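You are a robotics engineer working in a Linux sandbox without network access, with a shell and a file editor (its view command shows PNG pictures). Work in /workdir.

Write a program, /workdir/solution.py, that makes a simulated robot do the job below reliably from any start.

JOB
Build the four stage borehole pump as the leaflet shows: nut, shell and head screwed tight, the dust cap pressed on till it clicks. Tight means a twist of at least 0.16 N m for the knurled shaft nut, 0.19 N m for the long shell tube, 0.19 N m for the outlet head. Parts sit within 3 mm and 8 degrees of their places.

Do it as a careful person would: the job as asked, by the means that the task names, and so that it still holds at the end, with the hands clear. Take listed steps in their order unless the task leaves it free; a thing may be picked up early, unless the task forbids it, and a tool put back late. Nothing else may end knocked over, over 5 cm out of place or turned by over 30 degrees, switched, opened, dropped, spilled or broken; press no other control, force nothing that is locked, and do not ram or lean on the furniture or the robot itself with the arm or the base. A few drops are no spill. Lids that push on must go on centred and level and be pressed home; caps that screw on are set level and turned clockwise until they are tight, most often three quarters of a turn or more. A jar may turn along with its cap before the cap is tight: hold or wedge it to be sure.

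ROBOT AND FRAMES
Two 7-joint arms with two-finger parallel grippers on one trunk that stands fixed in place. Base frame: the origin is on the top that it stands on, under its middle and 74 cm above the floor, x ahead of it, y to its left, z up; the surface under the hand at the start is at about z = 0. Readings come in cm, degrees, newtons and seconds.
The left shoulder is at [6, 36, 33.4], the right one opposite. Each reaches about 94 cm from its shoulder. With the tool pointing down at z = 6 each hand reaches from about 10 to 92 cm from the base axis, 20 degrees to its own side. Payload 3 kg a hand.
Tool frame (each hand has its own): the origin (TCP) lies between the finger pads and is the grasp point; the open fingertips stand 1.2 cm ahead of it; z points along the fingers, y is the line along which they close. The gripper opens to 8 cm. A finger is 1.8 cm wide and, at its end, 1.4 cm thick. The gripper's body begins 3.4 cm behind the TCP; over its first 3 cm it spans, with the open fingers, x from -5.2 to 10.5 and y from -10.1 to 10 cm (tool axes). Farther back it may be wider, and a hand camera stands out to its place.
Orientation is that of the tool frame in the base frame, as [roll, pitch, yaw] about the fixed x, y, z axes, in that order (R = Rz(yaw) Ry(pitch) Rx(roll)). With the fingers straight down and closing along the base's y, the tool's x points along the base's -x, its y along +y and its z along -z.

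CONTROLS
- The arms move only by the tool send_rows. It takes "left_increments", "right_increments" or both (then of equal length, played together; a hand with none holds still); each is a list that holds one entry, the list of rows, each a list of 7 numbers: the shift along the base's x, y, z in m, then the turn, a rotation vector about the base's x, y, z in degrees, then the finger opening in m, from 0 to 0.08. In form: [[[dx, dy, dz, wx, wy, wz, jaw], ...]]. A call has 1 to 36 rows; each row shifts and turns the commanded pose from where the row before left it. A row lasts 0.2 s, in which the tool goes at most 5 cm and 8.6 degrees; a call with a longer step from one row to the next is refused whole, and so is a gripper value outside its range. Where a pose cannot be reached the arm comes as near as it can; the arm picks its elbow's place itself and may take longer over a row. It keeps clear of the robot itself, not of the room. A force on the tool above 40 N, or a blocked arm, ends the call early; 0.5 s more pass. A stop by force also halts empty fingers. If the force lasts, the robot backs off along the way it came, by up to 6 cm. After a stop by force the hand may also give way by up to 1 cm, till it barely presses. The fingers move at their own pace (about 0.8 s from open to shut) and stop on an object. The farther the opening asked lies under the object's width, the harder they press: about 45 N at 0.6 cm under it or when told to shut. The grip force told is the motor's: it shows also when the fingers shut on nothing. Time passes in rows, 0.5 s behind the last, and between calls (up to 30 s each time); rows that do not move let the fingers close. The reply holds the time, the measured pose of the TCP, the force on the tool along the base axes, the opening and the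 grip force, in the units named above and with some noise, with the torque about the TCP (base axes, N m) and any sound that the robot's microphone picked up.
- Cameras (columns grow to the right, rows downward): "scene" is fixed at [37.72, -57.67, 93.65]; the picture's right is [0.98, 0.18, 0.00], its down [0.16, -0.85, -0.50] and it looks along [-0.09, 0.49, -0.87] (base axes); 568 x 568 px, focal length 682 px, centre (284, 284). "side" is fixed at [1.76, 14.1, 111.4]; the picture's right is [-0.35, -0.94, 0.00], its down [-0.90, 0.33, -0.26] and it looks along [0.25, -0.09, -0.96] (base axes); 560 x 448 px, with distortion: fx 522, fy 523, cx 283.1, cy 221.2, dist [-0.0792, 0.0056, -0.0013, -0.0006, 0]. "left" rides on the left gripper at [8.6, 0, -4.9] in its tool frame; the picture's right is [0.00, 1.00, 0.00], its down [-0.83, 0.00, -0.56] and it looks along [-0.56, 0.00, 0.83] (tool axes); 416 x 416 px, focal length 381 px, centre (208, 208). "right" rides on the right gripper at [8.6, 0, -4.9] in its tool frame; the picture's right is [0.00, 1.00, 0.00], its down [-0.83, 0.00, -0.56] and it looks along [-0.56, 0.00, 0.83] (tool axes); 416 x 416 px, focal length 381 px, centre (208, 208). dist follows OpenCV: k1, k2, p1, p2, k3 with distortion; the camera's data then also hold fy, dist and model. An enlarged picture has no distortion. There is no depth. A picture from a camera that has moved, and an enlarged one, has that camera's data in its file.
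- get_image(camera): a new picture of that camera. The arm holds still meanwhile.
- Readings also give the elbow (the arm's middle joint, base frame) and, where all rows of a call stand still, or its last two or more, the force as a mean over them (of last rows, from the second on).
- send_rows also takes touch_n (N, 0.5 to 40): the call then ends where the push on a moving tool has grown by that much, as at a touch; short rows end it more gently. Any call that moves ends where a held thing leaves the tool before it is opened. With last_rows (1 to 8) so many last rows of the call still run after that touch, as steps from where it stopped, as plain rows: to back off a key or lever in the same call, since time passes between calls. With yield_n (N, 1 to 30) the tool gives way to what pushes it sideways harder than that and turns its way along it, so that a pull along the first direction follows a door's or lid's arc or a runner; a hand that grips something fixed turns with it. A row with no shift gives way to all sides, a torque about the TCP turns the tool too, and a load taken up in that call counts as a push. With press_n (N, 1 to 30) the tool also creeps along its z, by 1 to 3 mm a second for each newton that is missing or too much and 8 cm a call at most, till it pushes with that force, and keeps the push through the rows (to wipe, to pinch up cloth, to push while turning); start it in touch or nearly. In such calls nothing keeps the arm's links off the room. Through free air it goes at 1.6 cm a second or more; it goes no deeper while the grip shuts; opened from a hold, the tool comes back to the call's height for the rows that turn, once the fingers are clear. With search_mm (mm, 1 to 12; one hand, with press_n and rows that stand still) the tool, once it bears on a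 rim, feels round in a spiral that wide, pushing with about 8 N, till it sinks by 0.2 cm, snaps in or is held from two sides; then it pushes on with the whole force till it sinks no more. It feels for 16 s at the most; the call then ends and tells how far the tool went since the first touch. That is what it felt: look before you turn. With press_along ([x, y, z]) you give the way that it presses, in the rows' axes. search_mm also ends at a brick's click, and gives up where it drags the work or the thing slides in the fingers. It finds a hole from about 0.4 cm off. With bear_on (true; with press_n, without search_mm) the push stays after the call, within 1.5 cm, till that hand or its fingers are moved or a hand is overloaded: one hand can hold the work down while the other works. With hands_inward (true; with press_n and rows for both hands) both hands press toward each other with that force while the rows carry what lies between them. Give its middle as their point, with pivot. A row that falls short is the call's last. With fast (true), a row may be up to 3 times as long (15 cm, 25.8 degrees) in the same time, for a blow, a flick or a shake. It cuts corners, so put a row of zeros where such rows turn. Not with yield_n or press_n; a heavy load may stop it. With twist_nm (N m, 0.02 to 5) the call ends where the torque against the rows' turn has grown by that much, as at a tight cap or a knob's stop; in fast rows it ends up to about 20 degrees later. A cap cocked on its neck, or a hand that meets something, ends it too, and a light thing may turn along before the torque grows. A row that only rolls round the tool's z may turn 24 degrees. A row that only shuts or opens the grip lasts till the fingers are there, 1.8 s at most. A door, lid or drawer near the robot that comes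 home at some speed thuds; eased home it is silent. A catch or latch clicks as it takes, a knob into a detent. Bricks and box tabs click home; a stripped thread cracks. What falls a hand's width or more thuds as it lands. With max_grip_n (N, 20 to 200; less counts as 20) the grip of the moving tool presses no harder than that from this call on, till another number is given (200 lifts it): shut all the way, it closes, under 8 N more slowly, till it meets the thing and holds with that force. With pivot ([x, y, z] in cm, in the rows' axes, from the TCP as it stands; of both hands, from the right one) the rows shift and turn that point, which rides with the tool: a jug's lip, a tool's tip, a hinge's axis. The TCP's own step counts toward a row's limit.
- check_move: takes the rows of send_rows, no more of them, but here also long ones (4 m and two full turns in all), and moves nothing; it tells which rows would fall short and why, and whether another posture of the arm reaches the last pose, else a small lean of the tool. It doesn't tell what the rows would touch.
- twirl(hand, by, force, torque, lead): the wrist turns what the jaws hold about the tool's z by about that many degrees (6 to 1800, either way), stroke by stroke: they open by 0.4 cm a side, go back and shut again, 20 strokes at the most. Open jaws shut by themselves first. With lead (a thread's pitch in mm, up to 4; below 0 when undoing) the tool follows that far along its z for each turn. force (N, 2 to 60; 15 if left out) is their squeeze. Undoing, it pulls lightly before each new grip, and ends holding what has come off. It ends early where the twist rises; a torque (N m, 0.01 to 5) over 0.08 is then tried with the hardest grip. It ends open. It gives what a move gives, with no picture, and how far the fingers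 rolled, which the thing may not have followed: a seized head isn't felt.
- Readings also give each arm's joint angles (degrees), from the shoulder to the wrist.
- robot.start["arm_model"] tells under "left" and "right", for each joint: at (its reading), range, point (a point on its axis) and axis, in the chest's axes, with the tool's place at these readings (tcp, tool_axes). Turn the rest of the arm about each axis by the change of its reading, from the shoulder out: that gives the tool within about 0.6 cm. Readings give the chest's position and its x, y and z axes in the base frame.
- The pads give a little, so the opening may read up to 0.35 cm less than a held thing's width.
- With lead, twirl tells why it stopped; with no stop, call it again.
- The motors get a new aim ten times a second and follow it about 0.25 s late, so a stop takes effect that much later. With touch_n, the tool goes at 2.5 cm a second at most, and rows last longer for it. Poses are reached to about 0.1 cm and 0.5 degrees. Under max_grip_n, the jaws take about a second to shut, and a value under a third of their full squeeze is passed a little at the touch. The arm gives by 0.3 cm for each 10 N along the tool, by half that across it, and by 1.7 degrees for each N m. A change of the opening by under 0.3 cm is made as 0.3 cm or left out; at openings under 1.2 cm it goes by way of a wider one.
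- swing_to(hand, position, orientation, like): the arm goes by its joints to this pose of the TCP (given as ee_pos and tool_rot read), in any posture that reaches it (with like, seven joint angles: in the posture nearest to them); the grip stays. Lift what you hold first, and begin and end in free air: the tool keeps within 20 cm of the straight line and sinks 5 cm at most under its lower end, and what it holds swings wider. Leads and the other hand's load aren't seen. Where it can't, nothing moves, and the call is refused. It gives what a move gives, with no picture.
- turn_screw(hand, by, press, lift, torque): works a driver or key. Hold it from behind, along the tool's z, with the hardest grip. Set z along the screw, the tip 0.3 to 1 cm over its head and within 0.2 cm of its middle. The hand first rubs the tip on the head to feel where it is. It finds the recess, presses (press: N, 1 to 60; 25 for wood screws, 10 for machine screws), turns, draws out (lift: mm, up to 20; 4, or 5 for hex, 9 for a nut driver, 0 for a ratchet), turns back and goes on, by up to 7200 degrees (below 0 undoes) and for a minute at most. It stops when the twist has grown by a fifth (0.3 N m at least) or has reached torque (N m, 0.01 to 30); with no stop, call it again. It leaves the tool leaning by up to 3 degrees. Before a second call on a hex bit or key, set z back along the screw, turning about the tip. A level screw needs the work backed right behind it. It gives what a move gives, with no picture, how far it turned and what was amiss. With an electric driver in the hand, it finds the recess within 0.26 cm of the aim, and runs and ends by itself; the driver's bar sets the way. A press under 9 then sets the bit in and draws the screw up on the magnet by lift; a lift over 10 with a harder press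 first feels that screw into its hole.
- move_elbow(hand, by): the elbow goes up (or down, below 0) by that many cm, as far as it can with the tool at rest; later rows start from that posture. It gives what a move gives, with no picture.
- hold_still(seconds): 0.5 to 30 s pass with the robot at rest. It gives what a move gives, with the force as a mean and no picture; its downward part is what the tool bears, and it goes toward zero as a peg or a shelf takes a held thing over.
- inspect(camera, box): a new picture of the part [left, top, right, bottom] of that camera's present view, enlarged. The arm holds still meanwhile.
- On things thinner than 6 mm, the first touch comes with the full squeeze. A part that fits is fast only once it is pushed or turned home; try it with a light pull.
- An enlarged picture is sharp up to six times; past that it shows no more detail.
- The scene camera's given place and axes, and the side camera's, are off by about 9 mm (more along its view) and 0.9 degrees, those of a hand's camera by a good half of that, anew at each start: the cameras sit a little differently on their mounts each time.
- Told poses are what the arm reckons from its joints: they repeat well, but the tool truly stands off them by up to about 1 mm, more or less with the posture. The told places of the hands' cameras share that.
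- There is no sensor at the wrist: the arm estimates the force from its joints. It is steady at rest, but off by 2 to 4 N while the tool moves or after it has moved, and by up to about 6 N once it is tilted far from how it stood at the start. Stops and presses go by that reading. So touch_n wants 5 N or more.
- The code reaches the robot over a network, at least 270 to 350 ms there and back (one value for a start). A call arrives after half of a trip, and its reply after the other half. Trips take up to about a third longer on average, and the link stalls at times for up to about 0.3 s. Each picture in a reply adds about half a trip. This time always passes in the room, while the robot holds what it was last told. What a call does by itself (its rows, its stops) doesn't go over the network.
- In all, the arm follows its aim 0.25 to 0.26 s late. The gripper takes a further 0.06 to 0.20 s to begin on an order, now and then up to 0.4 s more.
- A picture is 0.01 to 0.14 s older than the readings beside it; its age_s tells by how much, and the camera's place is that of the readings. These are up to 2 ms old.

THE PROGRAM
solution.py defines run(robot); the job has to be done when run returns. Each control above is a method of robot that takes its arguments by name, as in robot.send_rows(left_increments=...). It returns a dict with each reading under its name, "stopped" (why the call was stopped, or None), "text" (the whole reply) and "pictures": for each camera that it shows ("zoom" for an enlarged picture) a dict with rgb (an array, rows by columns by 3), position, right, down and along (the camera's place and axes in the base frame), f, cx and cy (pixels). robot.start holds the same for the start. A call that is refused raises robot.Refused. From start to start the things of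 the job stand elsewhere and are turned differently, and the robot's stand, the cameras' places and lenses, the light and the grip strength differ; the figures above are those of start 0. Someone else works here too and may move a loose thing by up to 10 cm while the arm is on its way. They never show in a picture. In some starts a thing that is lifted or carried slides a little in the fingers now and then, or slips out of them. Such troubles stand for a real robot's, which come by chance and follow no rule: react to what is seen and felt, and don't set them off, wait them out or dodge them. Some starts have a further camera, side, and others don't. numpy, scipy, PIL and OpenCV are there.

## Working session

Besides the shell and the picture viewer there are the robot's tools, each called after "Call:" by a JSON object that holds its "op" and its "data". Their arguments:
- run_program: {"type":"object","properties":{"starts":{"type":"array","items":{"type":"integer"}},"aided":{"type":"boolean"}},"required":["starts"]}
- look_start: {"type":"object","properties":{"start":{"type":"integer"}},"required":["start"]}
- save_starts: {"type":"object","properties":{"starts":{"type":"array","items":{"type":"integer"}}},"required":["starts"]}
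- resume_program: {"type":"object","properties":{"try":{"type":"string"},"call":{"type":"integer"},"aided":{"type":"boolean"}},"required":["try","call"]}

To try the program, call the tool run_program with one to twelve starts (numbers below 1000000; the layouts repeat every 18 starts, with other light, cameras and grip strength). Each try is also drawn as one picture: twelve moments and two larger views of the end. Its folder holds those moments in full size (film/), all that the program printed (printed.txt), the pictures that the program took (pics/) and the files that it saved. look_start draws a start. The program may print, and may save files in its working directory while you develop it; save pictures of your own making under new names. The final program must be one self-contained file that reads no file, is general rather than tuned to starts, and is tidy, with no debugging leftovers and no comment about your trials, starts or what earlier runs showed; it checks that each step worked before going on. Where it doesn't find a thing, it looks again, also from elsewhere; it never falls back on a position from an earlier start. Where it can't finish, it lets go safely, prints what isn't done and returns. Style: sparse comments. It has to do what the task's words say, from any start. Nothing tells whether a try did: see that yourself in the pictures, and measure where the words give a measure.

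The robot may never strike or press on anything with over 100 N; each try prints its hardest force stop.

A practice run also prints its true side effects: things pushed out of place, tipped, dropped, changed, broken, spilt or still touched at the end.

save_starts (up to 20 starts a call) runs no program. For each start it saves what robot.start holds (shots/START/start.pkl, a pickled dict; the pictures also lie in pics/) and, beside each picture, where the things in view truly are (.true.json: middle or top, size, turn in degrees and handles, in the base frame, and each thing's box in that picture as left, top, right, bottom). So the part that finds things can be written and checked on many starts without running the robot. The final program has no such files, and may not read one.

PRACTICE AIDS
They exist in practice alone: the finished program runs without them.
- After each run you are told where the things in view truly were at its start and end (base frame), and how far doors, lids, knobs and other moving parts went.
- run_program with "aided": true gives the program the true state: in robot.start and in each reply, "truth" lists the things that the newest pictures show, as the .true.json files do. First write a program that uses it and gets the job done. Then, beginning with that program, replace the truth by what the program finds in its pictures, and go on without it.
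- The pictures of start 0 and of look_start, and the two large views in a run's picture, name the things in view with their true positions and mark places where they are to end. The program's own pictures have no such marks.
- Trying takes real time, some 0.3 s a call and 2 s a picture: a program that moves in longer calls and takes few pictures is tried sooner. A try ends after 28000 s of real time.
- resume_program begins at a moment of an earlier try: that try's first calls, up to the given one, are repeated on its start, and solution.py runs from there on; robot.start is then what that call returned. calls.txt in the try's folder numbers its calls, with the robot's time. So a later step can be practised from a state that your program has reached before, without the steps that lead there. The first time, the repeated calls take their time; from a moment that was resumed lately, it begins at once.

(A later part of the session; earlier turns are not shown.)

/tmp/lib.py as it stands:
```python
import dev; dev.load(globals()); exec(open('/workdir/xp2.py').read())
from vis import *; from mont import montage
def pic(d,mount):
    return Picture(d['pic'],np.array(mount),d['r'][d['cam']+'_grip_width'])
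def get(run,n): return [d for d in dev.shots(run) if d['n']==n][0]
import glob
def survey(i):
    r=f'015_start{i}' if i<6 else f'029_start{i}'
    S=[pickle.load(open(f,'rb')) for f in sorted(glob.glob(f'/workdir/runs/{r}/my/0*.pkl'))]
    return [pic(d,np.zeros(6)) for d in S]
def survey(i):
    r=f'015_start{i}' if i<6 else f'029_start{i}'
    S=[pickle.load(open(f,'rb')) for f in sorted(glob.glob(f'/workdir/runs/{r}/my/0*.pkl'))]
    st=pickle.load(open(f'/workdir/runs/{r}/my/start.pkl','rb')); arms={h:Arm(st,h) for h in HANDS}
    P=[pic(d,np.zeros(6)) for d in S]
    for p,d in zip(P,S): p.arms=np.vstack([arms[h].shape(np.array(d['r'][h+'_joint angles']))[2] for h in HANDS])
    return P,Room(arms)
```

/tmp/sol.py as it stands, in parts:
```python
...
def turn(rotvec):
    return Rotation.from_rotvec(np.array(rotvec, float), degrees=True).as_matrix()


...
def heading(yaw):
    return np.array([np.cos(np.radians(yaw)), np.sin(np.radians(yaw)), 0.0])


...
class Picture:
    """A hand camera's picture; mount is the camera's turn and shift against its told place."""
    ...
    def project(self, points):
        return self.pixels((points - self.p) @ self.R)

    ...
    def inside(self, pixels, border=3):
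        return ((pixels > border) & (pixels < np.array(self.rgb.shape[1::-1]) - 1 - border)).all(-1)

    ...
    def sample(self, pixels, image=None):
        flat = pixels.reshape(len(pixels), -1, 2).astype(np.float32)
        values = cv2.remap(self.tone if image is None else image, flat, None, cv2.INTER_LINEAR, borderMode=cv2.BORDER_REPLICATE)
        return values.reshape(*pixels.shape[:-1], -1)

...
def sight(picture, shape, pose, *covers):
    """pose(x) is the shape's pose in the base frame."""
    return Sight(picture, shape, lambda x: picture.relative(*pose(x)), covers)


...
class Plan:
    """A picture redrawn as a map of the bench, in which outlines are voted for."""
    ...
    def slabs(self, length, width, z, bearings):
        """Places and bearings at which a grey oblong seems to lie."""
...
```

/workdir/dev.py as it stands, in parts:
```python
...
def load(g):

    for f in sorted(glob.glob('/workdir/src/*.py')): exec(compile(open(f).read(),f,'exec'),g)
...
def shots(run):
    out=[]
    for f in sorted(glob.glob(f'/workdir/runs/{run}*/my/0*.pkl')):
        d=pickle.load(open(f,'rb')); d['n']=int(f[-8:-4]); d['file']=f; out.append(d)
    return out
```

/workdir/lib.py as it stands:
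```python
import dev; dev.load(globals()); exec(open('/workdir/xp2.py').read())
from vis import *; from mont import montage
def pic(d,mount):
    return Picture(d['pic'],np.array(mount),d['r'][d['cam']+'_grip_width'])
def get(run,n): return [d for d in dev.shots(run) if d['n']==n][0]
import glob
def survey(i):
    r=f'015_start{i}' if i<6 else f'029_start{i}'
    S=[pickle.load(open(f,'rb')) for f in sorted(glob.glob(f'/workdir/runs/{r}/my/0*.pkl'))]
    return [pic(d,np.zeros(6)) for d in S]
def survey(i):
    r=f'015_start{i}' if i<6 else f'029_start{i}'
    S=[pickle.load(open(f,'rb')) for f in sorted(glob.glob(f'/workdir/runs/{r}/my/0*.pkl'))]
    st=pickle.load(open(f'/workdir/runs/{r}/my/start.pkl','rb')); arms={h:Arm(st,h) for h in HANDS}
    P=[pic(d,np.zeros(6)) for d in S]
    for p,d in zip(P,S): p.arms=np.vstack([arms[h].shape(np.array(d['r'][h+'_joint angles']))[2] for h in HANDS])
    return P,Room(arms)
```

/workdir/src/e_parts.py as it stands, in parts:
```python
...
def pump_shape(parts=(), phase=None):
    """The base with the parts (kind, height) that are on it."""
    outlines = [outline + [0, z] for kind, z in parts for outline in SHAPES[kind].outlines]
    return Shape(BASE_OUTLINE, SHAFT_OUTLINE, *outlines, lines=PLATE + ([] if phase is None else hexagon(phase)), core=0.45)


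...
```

Call:
{"op": "run_program", "data": {"starts": [61,62,63,51,52,53,38,39], "aided": true}}

```text
start 61: the program ran to its end; ended at 114 s after 60 calls; force stops 0; side effects: none; picture: runs/039_start61/film.png
truly, at the start (base frame, cm): strainer sleeve middle [20.0, 26.9, 1.4], turned 31.0 degrees; stage bowl middle [28.4, 7.5, 0.8], turned -152.0 degrees; stage impeller middle [36.0, 3.9, 0.9], turned 130.0 degrees; diffuser plate middle [22.1, 18.3, 0.5], turned 79.0 degrees; stage bowl middle [29.8, 32.0, 0.8], turned 11.0 degrees; stage impeller middle [35.2, -3.4, 0.9], turned -7.0 degrees; diffuser plate middle [25.1, 52.0, 0.5], turned -3.0 degrees; stage bowl middle [28.2, 41.2, 0.8], turned -126.0 degrees; stage impeller middle [22.0, -1.0, 0.9], turned 50.0 degrees; diffuser plate middle [26.2, -19.9, 0.5], turned 88.0 degrees; stage bowl middle [33.4, 24.1, 0.8], turned 16.0 degrees; stage impeller middle [28.6, -4.5, 0.9], turned 161.0 degrees; diffuser plate middle [45.8, -17.0, 0.5], turned -161.0 degrees; top bearing middle [13.3, 13.0, 0.7], turned -130.0 degrees; check valve middle [12.1, 2.1, 2.1], turned 36.0 degrees; knurled shaft nut middle [49.9, 38.6, 0.6], turned 140.0 degrees
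truly, at the end (base frame, cm): strainer sleeve middle [20.0, 26.9, 1.4], turned 31.0 degrees; stage bowl middle [28.4, 7.5, 0.8], turned -152.0 degrees; stage impeller middle [36.0, 3.9, 0.9], turned 130.0 degrees; diffuser plate middle [22.1, 18.3, 0.5], turned 79.0 degrees; stage bowl middle [29.8, 32.0, 0.8], turned 11.0 degrees; stage impeller middle [35.2, -3.4, 0.9], turned -7.0 degrees; diffuser plate middle [25.1, 52.0, 0.5], turned -3.0 degrees; stage bowl middle [28.2, 41.2, 0.8], turned -126.0 degrees; stage impeller middle [22.0, -1.0, 0.9], turned 50.0 degrees; diffuser plate middle [26.2, -19.9, 0.5], turned 88.0 degrees; stage bowl middle [33.4, 24.1, 0.8], turned 16.0 degrees; stage impeller middle [28.6, -4.5, 0.9], turned 161.0 degrees; diffuser plate middle [45.8, -17.0, 0.5], turned -161.0 degrees; top bearing middle [13.3, 13.0, 0.7], turned -130.0 degrees; check valve middle [12.1, 2.1, 2.1], turned 36.0 degrees; knurled shaft nut middle [49.9, 38.6, 0.6], turned 140.0 degrees
Stopped: the pump base is nowhere to be seen.
Not fitted: sleeve, bowl, impeller, diffuser, bowl, impeller, diffuser, bowl, impeller, diffuser, bowl, impeller, diffuser, bearing, nut, tube, head, valve, cap.
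## end 60 real=103 cpu=17

start 62: the program ran to its end; ended at 2294 s after 944 calls; force stops 0; side effects: none; picture: runs/039_start62/film.png
truly, at the start (base frame, cm): strainer sleeve middle [25.5, 6.7, 1.4], turned 22.0 degrees; stage bowl middle [29.7, 15.6, 0.8], turned 132.0 degrees; stage impeller middle [18.1, 1.9, 0.9], turned -166.0 degrees; diffuser plate middle [9.2, 8.8, 0.5], turned 44.0 degrees; stage bowl middle [26.7, 26.4, 0.8], turned -106.0 degrees; stage impeller middle [44.9, -28.6, 0.9], turned -132.0 degrees; diffuser plate middle [49.2, 7.3, 0.5], turned 176.0 degrees; stage bowl middle [41.8, 35.4, 0.8], turned -172.0 degrees; stage impeller middle [40.8, -5.5, 0.9], turned -151.0 degrees; diffuser plate middle [33.6, -24.5, 0.5], turned 74.0 degrees; stage bowl middle [38.7, 16.7, 0.8], turned -166.0 degrees; stage impeller middle [25.0, -1.3, 0.9], turned -152.0 degrees; diffuser plate middle [21.0, -14.3, 0.5], turned -173.0 degrees; top bearing middle [22.2, -28.9, 0.7], turned 47.0 degrees; check valve middle [48.9, -9.1, 2.1], turned 10.0 degrees; knurled shaft nut middle [43.9, 26.2, 0.6], turned 25.0 degrees
truly, at the end (base frame, cm): strainer sleeve middle [38.5, 4.0, 4.4], turned 2.0 degrees; stage bowl middle [38.5, 4.0, 7.6], turned 137.0 degrees; stage impeller middle [38.5, 4.0, 12.6], turned 152.0 degrees; diffuser plate middle [38.5, 4.0, 15.2], turned 28.0 degrees; stage bowl middle [38.5, 4.0, 14.1], turned -130.0 degrees; stage impeller middle [38.5, 4.0, 10.4], turned -89.0 degrees; diffuser plate middle [38.5, 4.1, 13.0], turned -163.0 degrees; stage bowl middle [38.5, 4.0, 9.8], turned 9.0 degrees; stage impeller middle [38.5, 4.0, 14.7], turned -148.0 degrees; diffuser plate middle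 [38.5, 4.0, 8.7], turned 133.0 degrees; stage bowl middle [38.5, 4.1, 11.9], turned 167.0 degrees; stage impeller middle [38.5, 4.0, 8.2], turned -149.0 degrees; diffuser plate middle [38.5, 4.0, 10.8], turned -134.0 degrees; top bearing middle [38.5, 4.0, 16.2], turned 109.0 degrees; check valve middle [38.5, 4.0, 21.4], turned 15.0 degrees; knurled shaft nut middle [38.5, 4.0, 17.7], turned -3.0 degrees
amiss: lost
amiss: barred
amiss: barred
amiss: wrong end
      >> heard: snap
The pump is built.
## end 944 real=1959 cpu=191

start 63: the program ran to its end; ended at 878 s after 455 calls; force stops 0; side effects: none; picture: runs/039_start63/film.png
truly, at the start (base frame, cm): strainer sleeve middle [8.7, 17.5, 1.4], turned -60.0 degrees; stage bowl middle [17.5, 8.7, 0.8], turned 126.0 degrees; stage impeller middle [30.0, -10.5, 0.9], turned 28.0 degrees; diffuser plate middle [26.5, 47.4, 0.5], turned 165.0 degrees; stage bowl middle [29.2, 32.9, 0.8], turned -11.0 degrees; stage impeller middle [50.9, -26.7, 0.9], turned -158.0 degrees; diffuser plate middle [37.2, 25.4, 0.5], turned -149.0 degrees; stage bowl middle [19.1, 28.3, 0.8], turned -95.0 degrees; stage impeller middle [21.7, -20.8, 0.9], turned -143.0 degrees; diffuser plate middle [47.3, 8.3, 0.5], turned -166.0 degrees; stage bowl middle [40.0, 38.5, 0.8], turned -2.0 degrees; stage impeller middle [27.2, -1.3, 0.9], turned 170.0 degrees; diffuser plate middle [32.5, -21.0, 0.5], turned -75.0 degrees; top bearing middle [39.2, -6.8, 0.7], turned 70.0 degrees; check valve middle [49.9, -5.6, 2.1], turned -156.0 degrees; knurled shaft nut middle [40.2, 14.2, 0.6], turned -30.0 degrees
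truly, at the end (base frame, cm): strainer sleeve middle [38.5, 4.0, 4.4], turned -2.0 degrees; stage bowl middle [38.5, 4.0, 11.9], turned 136.0 degrees; stage impeller middle [38.5, 4.0, 10.4], turned 30.0 degrees; diffuser plate middle [38.4, 4.0, 10.8], turned 105.0 degrees; stage bowl middle [38.5, 4.0, 9.8], turned -40.0 degrees; stage impeller middle [38.5, 4.0, 8.2], turned -89.0 degrees; diffuser plate middle [38.5, 4.0, 13.0], turned 41.0 degrees; stage bowl middle [38.5, 4.0, 14.1], turned -155.0 degrees; stage impeller middle [38.5, 4.0, 14.8], turned -90.0 degrees; diffuser plate middle [47.3, 8.3, 0.5], turned -166.0 degrees; stage bowl middle [38.5, 4.0, 7.6], turned 167.0 degrees; stage impeller middle [38.5, 4.0, 12.6], turned -149.0 degrees; diffuser plate middle [38.5, 4.0, 8.7], turned -45.0 degrees; top bearing middle [38.0, -44.1, 0.7], turned -18.0 degrees; check valve middle [42.0, -32.0, 2.1], turned -176.0 degrees; knurled shaft nut middle [38.1, -20.0, 0.6], turned -148.0 degrees
Stopped: no way to take the diffuser.
Not fitted: diffuser, bearing, nut, tube, head, valve, cap.
## end 454 real=682 cpu=116

start 51: the program ran to its end; ended at 1728 s after 727 calls; force stops 0; side effects: bp shell is still touched; picture: runs/039_start51/film.png
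truly, at the start (base frame, cm): strainer sleeve middle [23.6, 6.7, 1.4], turned 149.0 degrees; stage bowl middle [29.6, 15.8, 0.8], turned -138.0 degrees; stage impeller middle [36.7, -28.9, 0.9], turned -27.0 degrees; diffuser plate middle [48.8, 23.4, 0.5], turned 95.0 degrees; stage bowl middle [10.2, 15.7, 0.8], turned -173.0 degrees; stage impeller middle [29.2, -9.8, 0.9], turned -164.0 degrees; diffuser plate middle [36.4, 30.3, 0.5], turned 95.0 degrees; stage bowl middle [25.5, 23.8, 0.8], turned 91.0 degrees; stage impeller middle [38.6, -37.6, 0.9], turned 11.0 degrees; diffuser plate middle [47.7, 14.7, 0.5], turned 107.0 degrees; stage bowl middle [31.0, 47.1, 0.8], turned 22.0 degrees; stage impeller middle [26.8, -1.9, 0.9], turned 49.0 degrees; diffuser plate middle [28.1, -19.8, 0.5], turned -60.0 degrees; top bearing middle [49.1, 4.7, 0.7], turned -138.0 degrees; check valve middle [12.4, -15.3, 2.1], turned 12.0 degrees; knurled shaft nut middle [17.5, 20.6, 0.6], turned 38.0 degrees
truly, at the end (base frame, cm): strainer sleeve middle [38.5, 4.1, 4.4], turned 143.0 degrees; stage bowl middle [38.5, 4.0, 7.6], turned -139.0 degrees; stage impeller middle [38.5, 4.0, 14.7], turned 30.0 degrees; diffuser plate middle [38.5, 4.0, 13.0], turned 16.0 degrees; stage bowl middle [38.5, 4.0, 11.9], turned -144.0 degrees; stage impeller middle [38.5, 4.0, 10.4], turned -150.0 degrees; diffuser plate middle [38.5, 4.0, 10.8], turned 96.0 degrees; stage bowl middle [38.5, 4.0, 9.8], turned 81.0 degrees; stage impeller middle [38.5, 4.0, 12.6], turned 30.0 degrees; diffuser plate middle [38.4, 4.0, 15.2], turned 88.0 degrees; stage bowl middle [38.5, 4.0, 14.1], turned -18.0 degrees; stage impeller middle [38.5, 4.0, 8.2], turned 30.0 degrees; diffuser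 plate middle [38.5, 4.0, 8.7], turned -47.0 degrees; top bearing middle [38.5, 4.0, 16.2], turned -137.0 degrees; check valve middle [12.4, -15.3, 2.1], turned 12.0 degrees; knurled shaft nut middle [38.5, 4.0, 17.7], turned 137.0 degrees
amiss: wrong end
Stopped: no clear way for the right arm.
Stopped: no clear way for the right arm.
Not fitted: tube, head, valve, cap.
## end 711 real=1531 cpu=175

start 52: the program ran to its end; ended at 1183 s after 531 calls; force stops 0; side effects: none; picture: runs/039_start52/film.png
truly, at the start (base frame, cm): strainer sleeve middle [50.2, 40.2, 1.4], turned -77.0 degrees; stage bowl middle [47.5, 15.7, 0.8], turned -119.0 degrees; stage impeller middle [26.4, 4.9, 0.9], turned 19.0 degrees; diffuser plate middle [17.7, 11.8, 0.5], turned -62.0 degrees; stage bowl middle [32.3, 43.8, 0.8], turned -165.0 degrees; stage impeller middle [10.4, 0.8, 0.9], turned 116.0 degrees; diffuser plate middle [33.2, 34.8, 0.5], turned -153.0 degrees; stage bowl middle [14.0, 49.4, 0.8], turned -41.0 degrees; stage impeller middle [24.5, -15.4, 0.9], turned 31.0 degrees; diffuser plate middle [31.6, -5.4, 0.5], turned -124.0 degrees; stage bowl middle [49.0, 28.4, 0.8], turned -88.0 degrees; stage impeller middle [42.8, 3.6, 0.9], turned 124.0 degrees; diffuser plate middle [22.8, -4.6, 0.5], turned -48.0 degrees; top bearing middle [21.6, 37.7, 0.7], turned -61.0 degrees; check valve middle [34.2, 25.0, 2.1], turned -35.0 degrees; knurled shaft nut middle [28.6, 54.5, 0.6], turned 122.0 degrees
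truly, at the end (base frame, cm): strainer sleeve middle [38.5, 14.0, 4.4], turned 111.0 degrees; stage bowl middle [38.5, 14.0, 14.1], turned -118.0 degrees; stage impeller middle [38.5, 14.0, 8.2], turned 30.0 degrees; diffuser plate middle [38.5, 14.0, 13.0], turned -55.0 degrees; stage bowl middle [38.5, 14.0, 7.6], turned 15.0 degrees; stage impeller middle [10.1, 0.2, 0.9], turned 115.0 degrees; diffuser plate middle [38.5, 13.9, 10.8], turned 16.0 degrees; stage bowl middle [38.5, 14.0, 11.9], turned -111.0 degrees; stage impeller middle [38.5, 14.0, 12.6], turned 90.0 degrees; diffuser plate middle [31.6, -5.4, 0.5], turned -124.0 degrees; stage bowl middle [38.5, 14.0, 9.8], turned 172.0 degrees; stage impeller middle [38.5, 14.0, 10.4], turned 150.0 degrees; diffuser plate middle [38.5, 14.0, 8.7], turned -58.0 degrees; top bearing middle [21.6, 37.7, 0.7], turned -61.0 degrees; check valve middle [34.2, 25.0, 2.1], turned -35.0 degrees; knurled shaft nut middle [28.6, 54.5, 0.6], turned 122.0 degrees
Stopped: no way to take the impeller.
Not fitted: impeller, diffuser, bearing, nut, tube, head, valve, cap.
## end 530 real=871 cpu=197

start 53: the program ran to its end; ended at 1677 s after 755 calls; force stops 0; side effects: none; picture: runs/039_start53/film.png
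truly, at the start (base frame, cm): strainer sleeve middle [16.5, -5.1, 1.4], turned -57.0 degrees; stage bowl middle [38.7, 14.5, 0.8], turned 173.0 degrees; stage impeller middle [27.2, -14.1, 0.9], turned -107.0 degrees; diffuser plate middle [32.0, 28.9, 0.5], turned -5.0 degrees; stage bowl middle [14.5, 8.8, 0.8], turned -168.0 degrees; stage impeller middle [49.0, -1.4, 0.9], turned -47.0 degrees; diffuser plate middle [25.7, 0.3, 0.5], turned 34.0 degrees; stage bowl middle [14.2, 18.1, 0.8], turned 51.0 degrees; stage impeller middle [31.4, -26.7, 0.9], turned -143.0 degrees; diffuser plate middle [42.2, -15.4, 0.5], turned 49.0 degrees; stage bowl middle [47.7, 9.6, 0.8], turned 51.0 degrees; stage impeller middle [37.7, -29.2, 0.9], turned 88.0 degrees; diffuser plate middle [41.0, -42.5, 0.5], turned -76.0 degrees; top bearing middle [20.9, -12.9, 0.7], turned -176.0 degrees; check valve middle [27.1, -20.0, 2.1], turned -52.0 degrees; knurled shaft nut middle [42.5, 24.4, 0.6], turned 81.0 degrees
truly, at the end (base frame, cm): strainer sleeve middle [38.5, -1.0, 4.4], turned -62.0 degrees; stage bowl middle [38.5, -1.0, 7.6], turned 153.0 degrees; stage impeller middle [38.5, -1.0, 10.4], turned -90.0 degrees; diffuser plate middle [38.5, -1.0, 8.7], turned -31.0 degrees; stage bowl middle [38.5, -1.0, 11.9], turned -178.0 degrees; stage impeller middle [38.5, -1.0, 14.7], turned -30.0 degrees; diffuser plate middle [38.4, -1.0, 15.2], turned 34.0 degrees; stage bowl middle [38.5, -1.0, 9.8], turned 61.0 degrees; stage impeller middle [38.5, -1.0, 12.6], turned 152.0 degrees; diffuser plate middle [38.5, -1.0, 13.0], turned 95.0 degrees; stage bowl middle [38.5, -1.0, 14.1], turned -49.0 degrees; stage impeller middle [38.5, -1.0, 8.2], turned 150.0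 degrees; diffuser plate middle [38.5, -1.0, 10.8], turned 110.0 degrees; top bearing middle [38.5, -1.0, 16.2], turned 143.0 degrees; check valve middle [38.5, -1.0, 21.4], turned -52.0 degrees; knurled shaft nut middle [38.5, -1.0, 17.7], turned 1.0 degrees
amiss: lost
amiss: lost
      >> heard: snap
The pump is built.
## end 755 real=1379 cpu=171

start 38: the program ran to its end; ended at 119 s after 62 calls; force stops 0; side effects: none; picture: runs/039_start38/film.png
truly, at the start (base frame, cm): strainer sleeve middle [45.0, 16.4, 1.4], turned -25.0 degrees; stage bowl middle [37.5, -15.0, 0.8], turned -173.0 degrees; stage impeller middle [48.2, 7.1, 0.9], turned -45.0 degrees; diffuser plate middle [18.1, 14.0, 0.5], turned -101.0 degrees; stage bowl middle [32.1, 13.7, 0.8], turned -161.0 degrees; stage impeller middle [44.6, -24.3, 0.9], turned 128.0 degrees; diffuser plate middle [23.9, 29.0, 0.5], turned 62.0 degrees; stage bowl middle [7.7, 19.4, 0.8], turned 169.0 degrees; stage impeller middle [48.6, -6.9, 0.9], turned 140.0 degrees; diffuser plate middle [10.8, -18.8, 0.5], turned -47.0 degrees; stage bowl middle [55.5, 27.2, 0.8], turned 91.0 degrees; stage impeller middle [44.2, -34.3, 0.9], turned 6.0 degrees; diffuser plate middle [17.1, -5.9, 0.5], turned 138.0 degrees; top bearing middle [46.3, -15.7, 0.7], turned 139.0 degrees; check valve middle [25.7, -6.4, 2.1], turned -83.0 degrees; knurled shaft nut middle [43.7, 26.2, 0.6], turned -17.0 degrees
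truly, at the end (base frame, cm): strainer sleeve middle [45.0, 16.4, 1.4], turned -25.0 degrees; stage bowl middle [37.5, -15.0, 0.8], turned -173.0 degrees; stage impeller middle [48.2, 7.1, 0.9], turned -45.0 degrees; diffuser plate middle [18.1, 14.0, 0.5], turned -101.0 degrees; stage bowl middle [32.1, 13.7, 0.8], turned -161.0 degrees; stage impeller middle [44.6, -24.3, 0.9], turned 128.0 degrees; diffuser plate middle [23.9, 29.0, 0.5], turned 62.0 degrees; stage bowl middle [7.7, 19.4, 0.8], turned 169.0 degrees; stage impeller middle [48.6, -6.9, 0.9], turned 140.0 degrees; diffuser plate middle [10.8, -18.8, 0.5], turned -47.0 degrees; stage bowl middle [55.5, 27.2, 0.8], turned 91.0 degrees; stage impeller middle [44.2, -34.3, 0.9], turned 6.0 degrees; diffuser plate middle [17.1, -5.9, 0.5], turned 138.0 degrees; top bearing middle [46.3, -15.7, 0.7], turned 139.0 degrees; check valve middle [25.7, -6.4, 2.1], turned -83.0 degrees; knurled shaft nut middle [43.7, 26.2, 0.6], turned -17.0 degrees
Stopped: the pump base is nowhere to be seen.
Not fitted: sleeve, bowl, impeller, diffuser, bowl, impeller, diffuser, bowl, impeller, diffuser, bowl, impeller, diffuser, bearing, nut, tube, head, valve, cap.
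## end 62 real=112 cpu=19

start 39: the program ran to its end; ended at 1656 s after 729 calls; force stops 0; side effects: none; picture: runs/039_start39/film.png
truly, at the start (base frame, cm): strainer sleeve middle [26.3, -15.2, 1.4], turned 5.0 degrees; stage bowl middle [30.9, 21.6, 0.8], turned 139.0 degrees; stage impeller middle [26.9, -39.5, 0.9], turned 67.0 degrees; diffuser plate middle [48.5, -10.9, 0.5], turned -79.0 degrees; stage bowl middle [32.6, 39.1, 0.8], turned 134.0 degrees; stage impeller middle [19.8, -25.9, 0.9], turned -148.0 degrees; diffuser plate middle [43.9, 26.0, 0.5], turned 12.0 degrees; stage bowl middle [10.8, 15.7, 0.8], turned 129.0 degrees; stage impeller middle [18.1, -13.1, 0.9], turned 121.0 degrees; diffuser plate middle [47.7, -19.3, 0.5], turned 177.0 degrees; stage bowl middle [28.3, 9.3, 0.8], turned 47.0 degrees; stage impeller middle [42.4, -38.4, 0.9], turned 116.0 degrees; diffuser plate middle [26.8, -28.9, 0.5], turned 4.0 degrees; top bearing middle [23.7, -3.9, 0.7], turned -6.0 degrees; check valve middle [38.5, -26.2, 2.1], turned -168.0 degrees; knurled shaft nut middle [16.6, 9.2, 0.6], turned -165.0 degrees
truly, at the end (base frame, cm): strainer sleeve middle [38.5, -6.0, 4.4], turned -75.0 degrees; stage bowl middle [38.5, -6.0, 11.9], turned 107.0 degrees; stage impeller middle [38.5, -6.0, 14.7], turned 150.0 degrees; diffuser plate middle [38.5, -6.0, 15.2], turned -109.0 degrees; stage bowl middle [38.5, -6.0, 9.8], turned -76.0 degrees; stage impeller middle [38.5, -6.0, 12.6], turned 90.0 degrees; diffuser plate middle [38.5, -6.0, 13.0], turned -88.0 degrees; stage bowl middle [38.5, -6.0, 14.1], turned 170.0 degrees; stage impeller middle [38.5, -6.0, 10.4], turned -151.0 degrees; diffuser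 plate middle [38.5, -6.0, 10.8], turned -82.0 degrees; stage bowl middle [38.5, -6.0, 7.6], turned 26.0 degrees; stage impeller middle [38.5, -6.0, 8.2], turned 152.0 degrees; diffuser plate middle [38.5, -6.0, 8.7], turned 24.0 degrees; top bearing middle [38.5, -6.0, 16.2], turned -44.0 degrees; check valve middle [38.4, -6.0, 21.4], turned -167.0 degrees; knurled shaft nut middle [38.5, -6.0, 17.7], turned 148.0 degrees
      >> heard: snap
The pump is built.
## end 728 real=1328 cpu=149
```

```bash
cd /workdir && cat > /tmp/t.py <<'EOF'
exec(open('/tmp/lib.py').read())
ims=[]
for run,by in (('039_start61',14),('039_start38',-1)):
    for d in dev.shots(run):
        picture=pic(d,np.zeros(6)); px=picture.project(np.array([38.5,by,0.7]))
        if not picture.inside(px,20): continue
        o=[]
        for place, bearing, score in Plan(picture).slabs(11, 11, 0.7, range(-45, 45, 6))[:2]:
            edges = sight(picture, pump_shape(), lambda x: (x[:3], turn([0, 0, x[3]])))
            x, support = fit([edges], [*place, bearing], [1, 1, 0.01, 5], (0.5, 0.35, 0.25, 0.15, 0.08, 0.04))
            rgb = np.median(picture.sample(picture.project(place + [4.5 * heading(a) for a in range(0, 360, 20)])), 0)
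            o.append((x.round(1).tolist(),round(float(score),2),round(float(support),2),rgb.round().tolist()))
        print(run,d['n'],np.median(picture.tone,(0,1)).round(),o); ims.append(picture.rgb)
cv2.imwrite('v/a.png',np.vstack([np.hstack(ims[:3]),np.hstack(ims[-3:])])[...,::-1])
EOF
python3 - < /tmp/t.py
```

```text
039_start61 21 [203. 171. 126.] [([38.6, 13.9, 0.0, -1.0], 1.17, 0.51, [142.0, 146.0, 128.0]), ([59.5, 15.3, 0.0, -2.8], 0.71, 0.12, [226.0, 214.0, 195.0])]
039_start61 33 [170. 140. 106.] [([38.1, 13.6, -0.0, -0.0], 1.18, 0.64, [151.0, 155.0, 136.0]), ([80.0, 42.6, 0.0, 2.2], 0.87, 0.22, [66.0, 67.0, 65.0])]
039_start61 36 [186. 155. 113.] [([38.8, 13.7, 0.0, -0.2], 1.41, 0.58, [170.0, 175.0, 160.0]), ([43.5, 28.9, 0.0, 31.4], 0.53, 0.12, [189.0, 156.0, 113.0])]
039_start61 42 [181. 151. 112.] [([38.3, 14.1, 0.0, 0.1], 1.16, 0.56, [109.0, 109.0, 99.0]), ([59.6, -1.9, 0.0, -0.9], 0.8, 0.19, [222.0, 214.0, 202.0])]
039_start61 47 [183. 154. 114.] [([38.7, 14.7, -0.0, -0.3], 1.24, 0.51, [139.0, 142.0, 127.0]), ([38.1, 8.6, -0.0, -1.0], 0.62, 0.13, [182.0, 151.0, 128.0])]
039_start38 4 [171. 131.  97.] [([38.8, -0.9, 0.0, -0.3], 1.28, 0.46, [88.0, 86.0, 78.0]), ([59.7, -17.1, 0.0, -0.6], 0.74, 0.24, [236.0, 215.0, 194.0])]
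039_start38 21 [188. 154. 116.] [([38.7, -0.8, 0.0, -0.5], 1.26, 0.53, [155.0, 156.0, 136.0]), ([59.9, 15.0, -0.0, -1.0], 0.92, 0.2, [201.0, 184.0, 165.0])]
039_start38 38 [169. 133.  99.] [([38.4, -1.2, -0.0, -0.7], 0.76, 0.67, [145.0, 143.0, 123.0]), ([39.2, 33.8, 0.0, -32.5], 0.58, 0.12, [127.0, 118.0, 99.0])]
039_start38 44 [175. 143. 108.] [([38.3, -1.5, 0.0, -1.0], 1.22, 0.49, [119.0, 119.0, 107.0]), ([59.6, -6.2, 0.0, -3.9], 0.63, 0.12, [239.0, 228.0, 213.0])]
039_start38 49 [177. 137. 101.] [([39.1, -1.1, 0.0, -0.7], 1.26, 0.53, [146.0, 143.0, 118.0]), ([36.6, 30.0, -0.0, -33.0], 0.6, 0.25, [67.0, 63.0, 59.0])]
039_start38 55 [190. 148. 108.] [([8.4, -35.7, 0.0, -40.8], 0.67, 0.09, [203.0, 183.0, 166.0]), ([7.3, -31.2, -0.0, 5.9], 0.66, 0.11, [197.0, 177.0, 162.0])]
```

View /workdir/v/a.png

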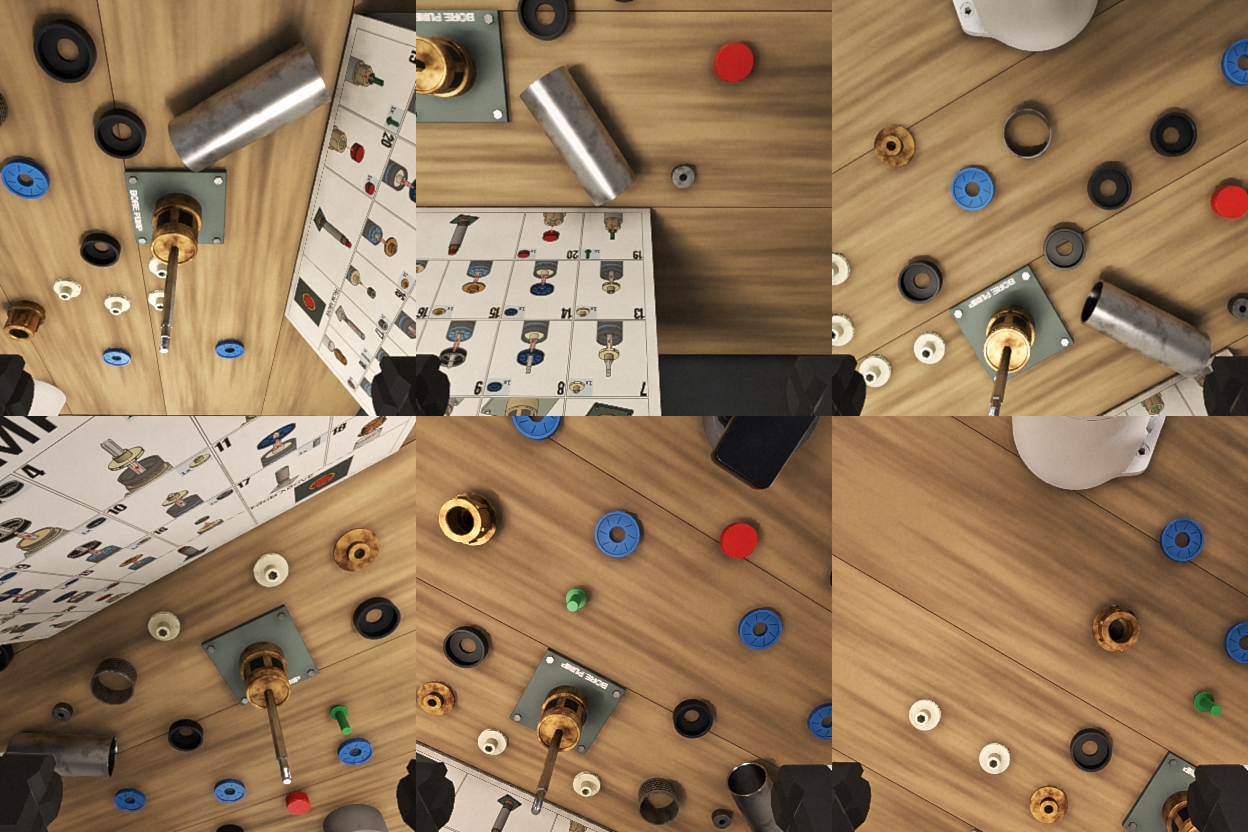

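Call:
{"op": "save_starts", "data": {"starts": [100,101,102,103,104,105,106,107,108,109,110,111,112,113,114,115,116,117,118,119]}}

```text
shots/100: start.pkl, pics/000_scene.true.json, pics/000_right.true.json, pics/000_left.true.json, pics/000_side.true.json
shots/101: start.pkl, pics/000_scene.true.json, pics/000_right.true.json, pics/000_left.true.json, pics/000_side.true.json
shots/102: start.pkl, pics/000_scene.true.json, pics/000_right.true.json, pics/000_left.true.json, pics/000_side.true.json
shots/103: start.pkl, pics/000_scene.true.json, pics/000_right.true.json, pics/000_left.true.json, pics/000_side.true.json
shots/104: start.pkl, pics/000_scene.true.json, pics/000_right.true.json, pics/000_left.true.json, pics/000_side.true.json
shots/105: start.pkl, pics/000_scene.true.json, pics/000_right.true.json, pics/000_left.true.json, pics/000_side.true.json
shots/106: start.pkl, pics/000_scene.true.json, pics/000_right.true.json, pics/000_left.true.json, pics/000_side.true.json
shots/107: start.pkl, pics/000_scene.true.json, pics/000_right.true.json, pics/000_left.true.json, pics/000_side.true.json
shots/108: start.pkl, pics/000_scene.true.json, pics/000_right.true.json, pics/000_left.true.json, pics/000_side.true.json
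shots/109: start.pkl, pics/000_scene.true.json, pics/000_right.true.json, pics/000_left.true.json, pics/000_side.true.json
shots/110: start.pkl, pics/000_scene.true.json, pics/000_right.true.json, pics/000_left.true.json, pics/000_side.true.json
shots/111: start.pkl, pics/000_scene.true.json, pics/000_right.true.json, pics/000_left.true.json, pics/000_side.true.json
shots/112: start.pkl, pics/000_scene.true.json, pics/000_right.true.json, pics/000_left.true.json, pics/000_side.true.json
shots/113: start.pkl, pics/000_scene.true.json, pics/000_right.true.json, pics/000_left.true.json, pics/000_side.true.json
shots/114: start.pkl, pics/000_scene.true.json, pics/000_right.true.json, pics/000_left.true.json, pics/000_side.true.json
shots/115: start.pkl, pics/000_scene.true.json, pics/000_right.true.json, pics/000_left.true.json, pics/000_side.true.json
shots/116: start.pkl, pics/000_scene.true.json, pics/000_right.true.json, pics/000_left.true.json, pics/000_side.true.json
shots/117: start.pkl, pics/000_scene.true.json, pics/000_right.true.json, pics/000_left.true.json, pics/000_side.true.json
shots/118: start.pkl, pics/000_scene.true.json, pics/000_right.true.json, pics/000_left.true.json, pics/000_side.true.json
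shots/119: start.pkl, pics/000_scene.true.json, pics/000_right.true.json, pics/000_left.true.json, pics/000_side.true.json
```

Call:
{"op": "save_starts", "data": {"starts": [120,121,122,123,124,125,126,127,128,129,130,131,132,133,134,135,136,137,138,139]}}

```text
shots/120: start.pkl, pics/000_scene.true.json, pics/000_right.true.json, pics/000_left.true.json, pics/000_side.true.json
shots/121: start.pkl, pics/000_scene.true.json, pics/000_right.true.json, pics/000_left.true.json, pics/000_side.true.json
shots/122: start.pkl, pics/000_scene.true.json, pics/000_right.true.json, pics/000_left.true.json, pics/000_side.true.json
shots/123: start.pkl, pics/000_scene.true.json, pics/000_right.true.json, pics/000_left.true.json, pics/000_side.true.json
shots/124: start.pkl, pics/000_scene.true.json, pics/000_right.true.json, pics/000_left.true.json, pics/000_side.true.json
shots/125: start.pkl, pics/000_scene.true.json, pics/000_right.true.json, pics/000_left.true.json, pics/000_side.true.json
shots/126: start.pkl, pics/000_scene.true.json, pics/000_right.true.json, pics/000_left.true.json, pics/000_side.true.json
shots/127: start.pkl, pics/000_scene.true.json, pics/000_right.true.json, pics/000_left.true.json, pics/000_side.true.json
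shots/128: start.pkl, pics/000_scene.true.json, pics/000_right.true.json, pics/000_left.true.json, pics/000_side.true.json
shots/129: start.pkl, pics/000_scene.true.json, pics/000_right.true.json, pics/000_left.true.json, pics/000_side.true.json
shots/130: start.pkl, pics/000_scene.true.json, pics/000_right.true.json, pics/000_left.true.json, pics/000_side.true.json
shots/131: start.pkl, pics/000_scene.true.json, pics/000_right.true.json, pics/000_left.true.json, pics/000_side.true.json
shots/132: start.pkl, pics/000_scene.true.json, pics/000_right.true.json, pics/000_left.true.json, pics/000_side.true.json
shots/133: start.pkl, pics/000_scene.true.json, pics/000_right.true.json, pics/000_left.true.json, pics/000_side.true.json
shots/134: start.pkl, pics/000_scene.true.json, pics/000_right.true.json, pics/000_left.true.json, pics/000_side.true.json
shots/135: start.pkl, pics/000_scene.true.json, pics/000_right.true.json, pics/000_left.true.json, pics/000_side.true.json
shots/136: start.pkl, pics/000_scene.true.json, pics/000_right.true.json, pics/000_left.true.json, pics/000_side.true.json
shots/137: start.pkl, pics/000_scene.true.json, pics/000_right.true.json, pics/000_left.true.json, pics/000_side.true.json
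shots/138: start.pkl, pics/000_scene.true.json, pics/000_right.true.json, pics/000_left.true.json, pics/000_side.true.json
shots/139: start.pkl, pics/000_scene.true.json, pics/000_right.true.json, pics/000_left.true.json, pics/000_side.true.json
```

```bash
cd /workdir && python3 - <<'EOF'
import pickle,numpy as np,cv2
ims=[]
for i in range(100,140):
    st=pickle.load(open(f'shots/{i}/start.pkl','rb'))
    for h in('left','right'):
        im=cv2.resize(st['pictures'][h]['rgb'],(156,156),interpolation=cv2.INTER_AREA).copy(); cv2.putText(im,f'{i}{h[0]}',(2,12),0,0.4,(255,0,0),1); ims.append(im)
cv2.imwrite('v/a.png',np.vstack([np.hstack(ims[i:i+10]) for i in range(0,80,10)])[...,::-1])
EOF
```

```text
(no output)
```

View /workdir/v/a.png

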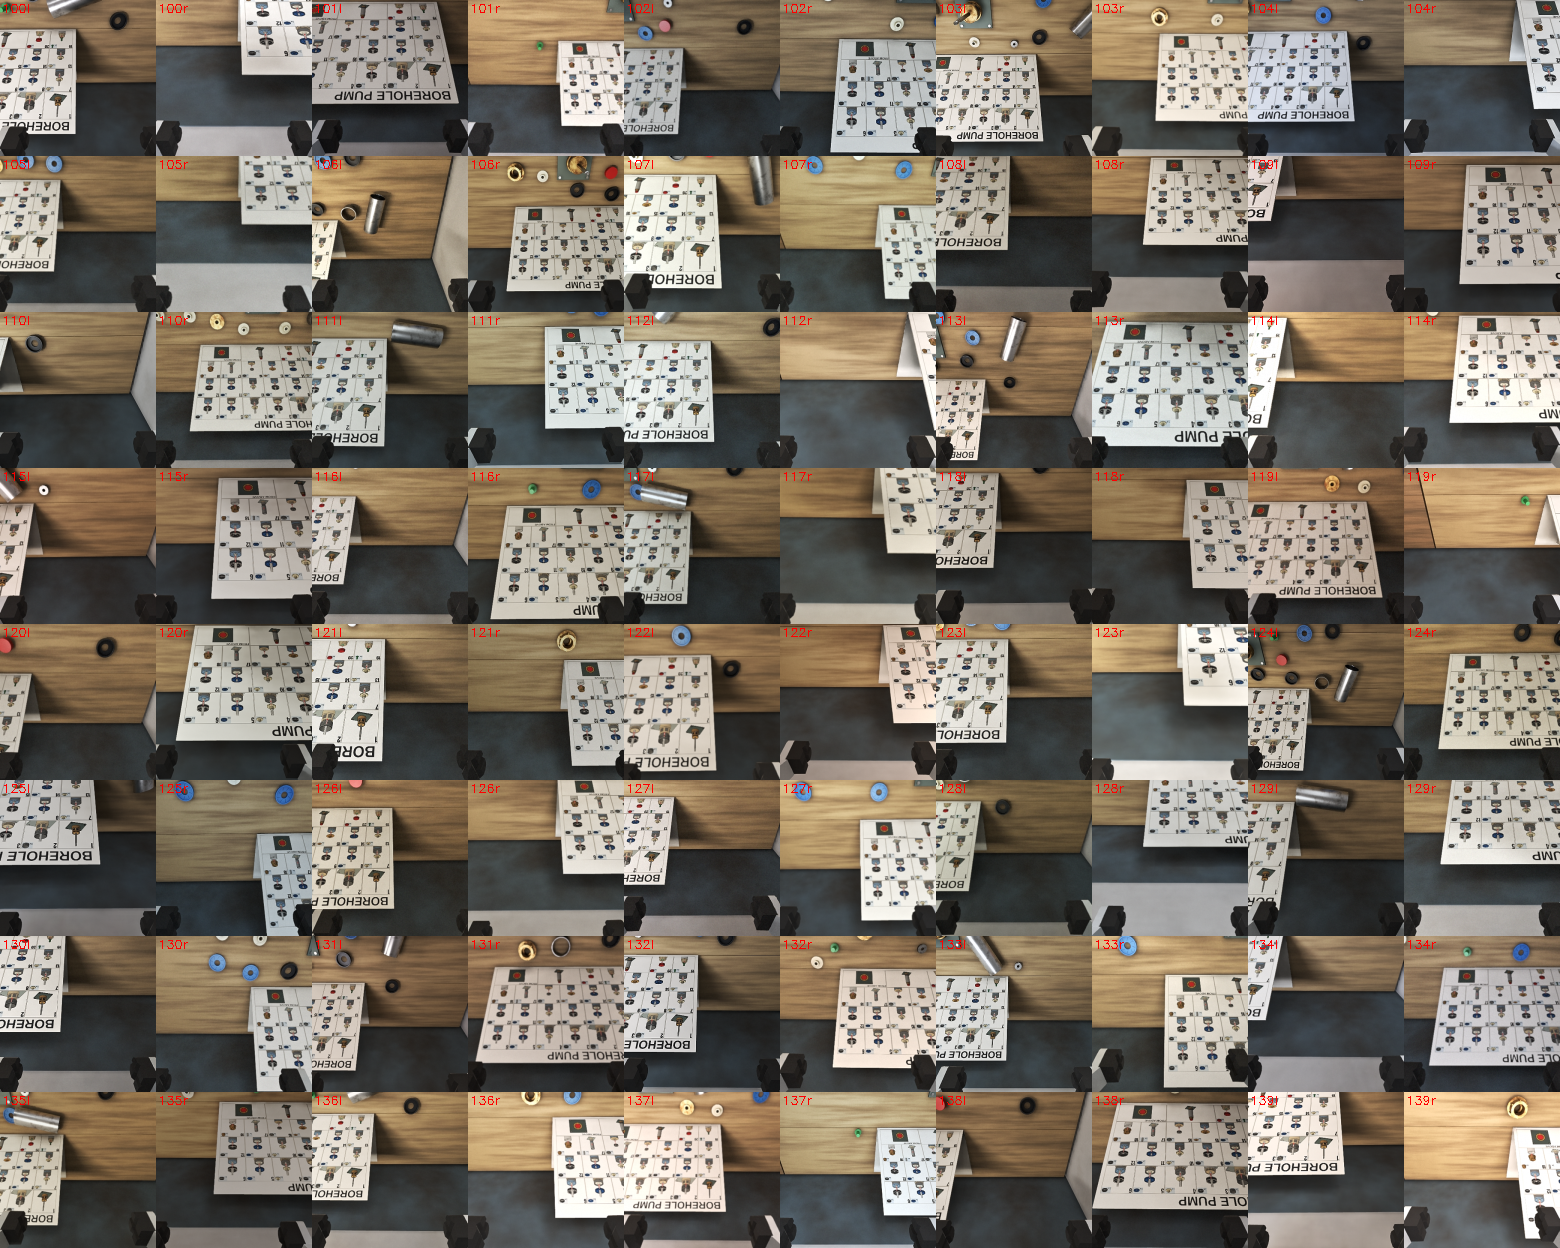

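```bash
cd /workdir && cat > /tmp/t.py <<'EOF'
exec(open('/tmp/lib.py').read())
np.set_printoptions(precision=3,suppress=True,linewidth=150)
BY={0:4,1:-6,2:-1,3:-6,4:-1,5:14,6:-6,7:14,8:4,9:4,10:4,11:-6,12:9,13:-6,14:-6,15:4,16:14,17:-1}
rows=[]
for i in list(range(18))+list(range(100,140)):
    st=pickle.load(open(f'shots/{i}/start.pkl','rb')); by=BY[i%18]
    for h in HANDS:
        P=Picture(st['pictures'][h],np.zeros(6),8)
        def med(pts,q=None):
            px=P.project(pts); ok=P.inside(px)&(px[:,1]<330)
            if ok.sum()<25: return None
            v=P.sample(px[ok])[:,0]-25
            if q: v=v[v[:,1]>np.percentile(v[:,1],50)]
            return np.median(v,0)
        L=med(np.array([[53+s*np.cos(LEAFLET_SLOPE),by+y,s*np.sin(LEAFLET_SLOPE)] for s in np.arange(3,26,1.) for y in np.arange(-17,17,1.)]),1)
        B=med(np.array([[x,y,0] for x in np.arange(35,70,1.) for y in np.arange(-50,50,1.) if x<51 or abs(y-by)>25]))
        if L is not None and B is not None: rows.append([i,h=='left',*L,*B])
A=np.array(rows); ok=A[:,2:5].max(1)<238
l=np.log(A[:,[2,4]]/A[:,[3]]); b=np.log(A[:,[5,7]]/A[:,[6]])
print(len(A),ok.sum()); print('leaflet',l[ok].mean(0),l[ok].std(0),l[ok].min(0),l[ok].max(0)); print('bench',b.mean(0),b.std(0),b.min(0),b.max(0)); d=(b-l)[ok]; print('diff',d.mean(0),d.std(0),d.min(0),d.max(0))
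print('bench green',np.percentile(A[:,6],[0,10,50,90,100]))
for k,n in ((b[:,0],'r'),(b[:,1],'b'),(A[:,6],'g')):
    o=np.argsort(k); print(n,[(int(A[j,0]),'rl'[int(A[j,1])]) for j in o[:4]],[(int(A[j,0]),'rl'[int(A[j,1])]) for j in o[-4:]])
print(np.corrcoef(np.c_[d,np.log(A[ok,6]/A[ok,3])].T))
EOF
python3 - < /tmp/t.py
```

```text
Traceback (most recent call last):
  File "<stdin>", line 15, in <module>
  File "<stdin>", line 13, in med
IndexError: too many indices for array: array is 1-dimensional, but 2 were indexed
```

```bash
cd /workdir && sed -i 's/P.sample(px\[ok\])\[:,0\]-25/P.sample(px[ok])-25/' /tmp/t.py && python3 - < /tmp/t.py
```

```text
110 93
leaflet [ 0.021 -0.042] [0.028 0.028] [-0.052 -0.108] [0.095 0.047]
bench [ 0.204 -0.337] [0.047 0.056] [-0.025 -0.431] [ 0.31  -0.021]
diff [ 0.182 -0.295] [0.03  0.041] [-0.004 -0.353] [ 0.229 -0.008]
bench green [ 38.905  77.941 110.092 151.409 216.873]
r [(113, 'r'), (111, 'r'), (137, 'r'), (125, 'r')] [(139, 'l'), (137, 'l'), (115, 'l'), (119, 'l')]
b [(117, 'r'), (135, 'l'), (124, 'r'), (1, 'l')] [(104, 'r'), (134, 'r'), (104, 'l'), (113, 'r')]
g [(14, 'l'), (101, 'l'), (125, 'l'), (11, 'l')] [(9, 'r'), (136, 'r'), (139, 'r'), (113, 'r')]
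[[ 1.    -0.661 -0.548]
 [-0.661  1.     0.218]
 [-0.548  0.218  1.   ]]
```

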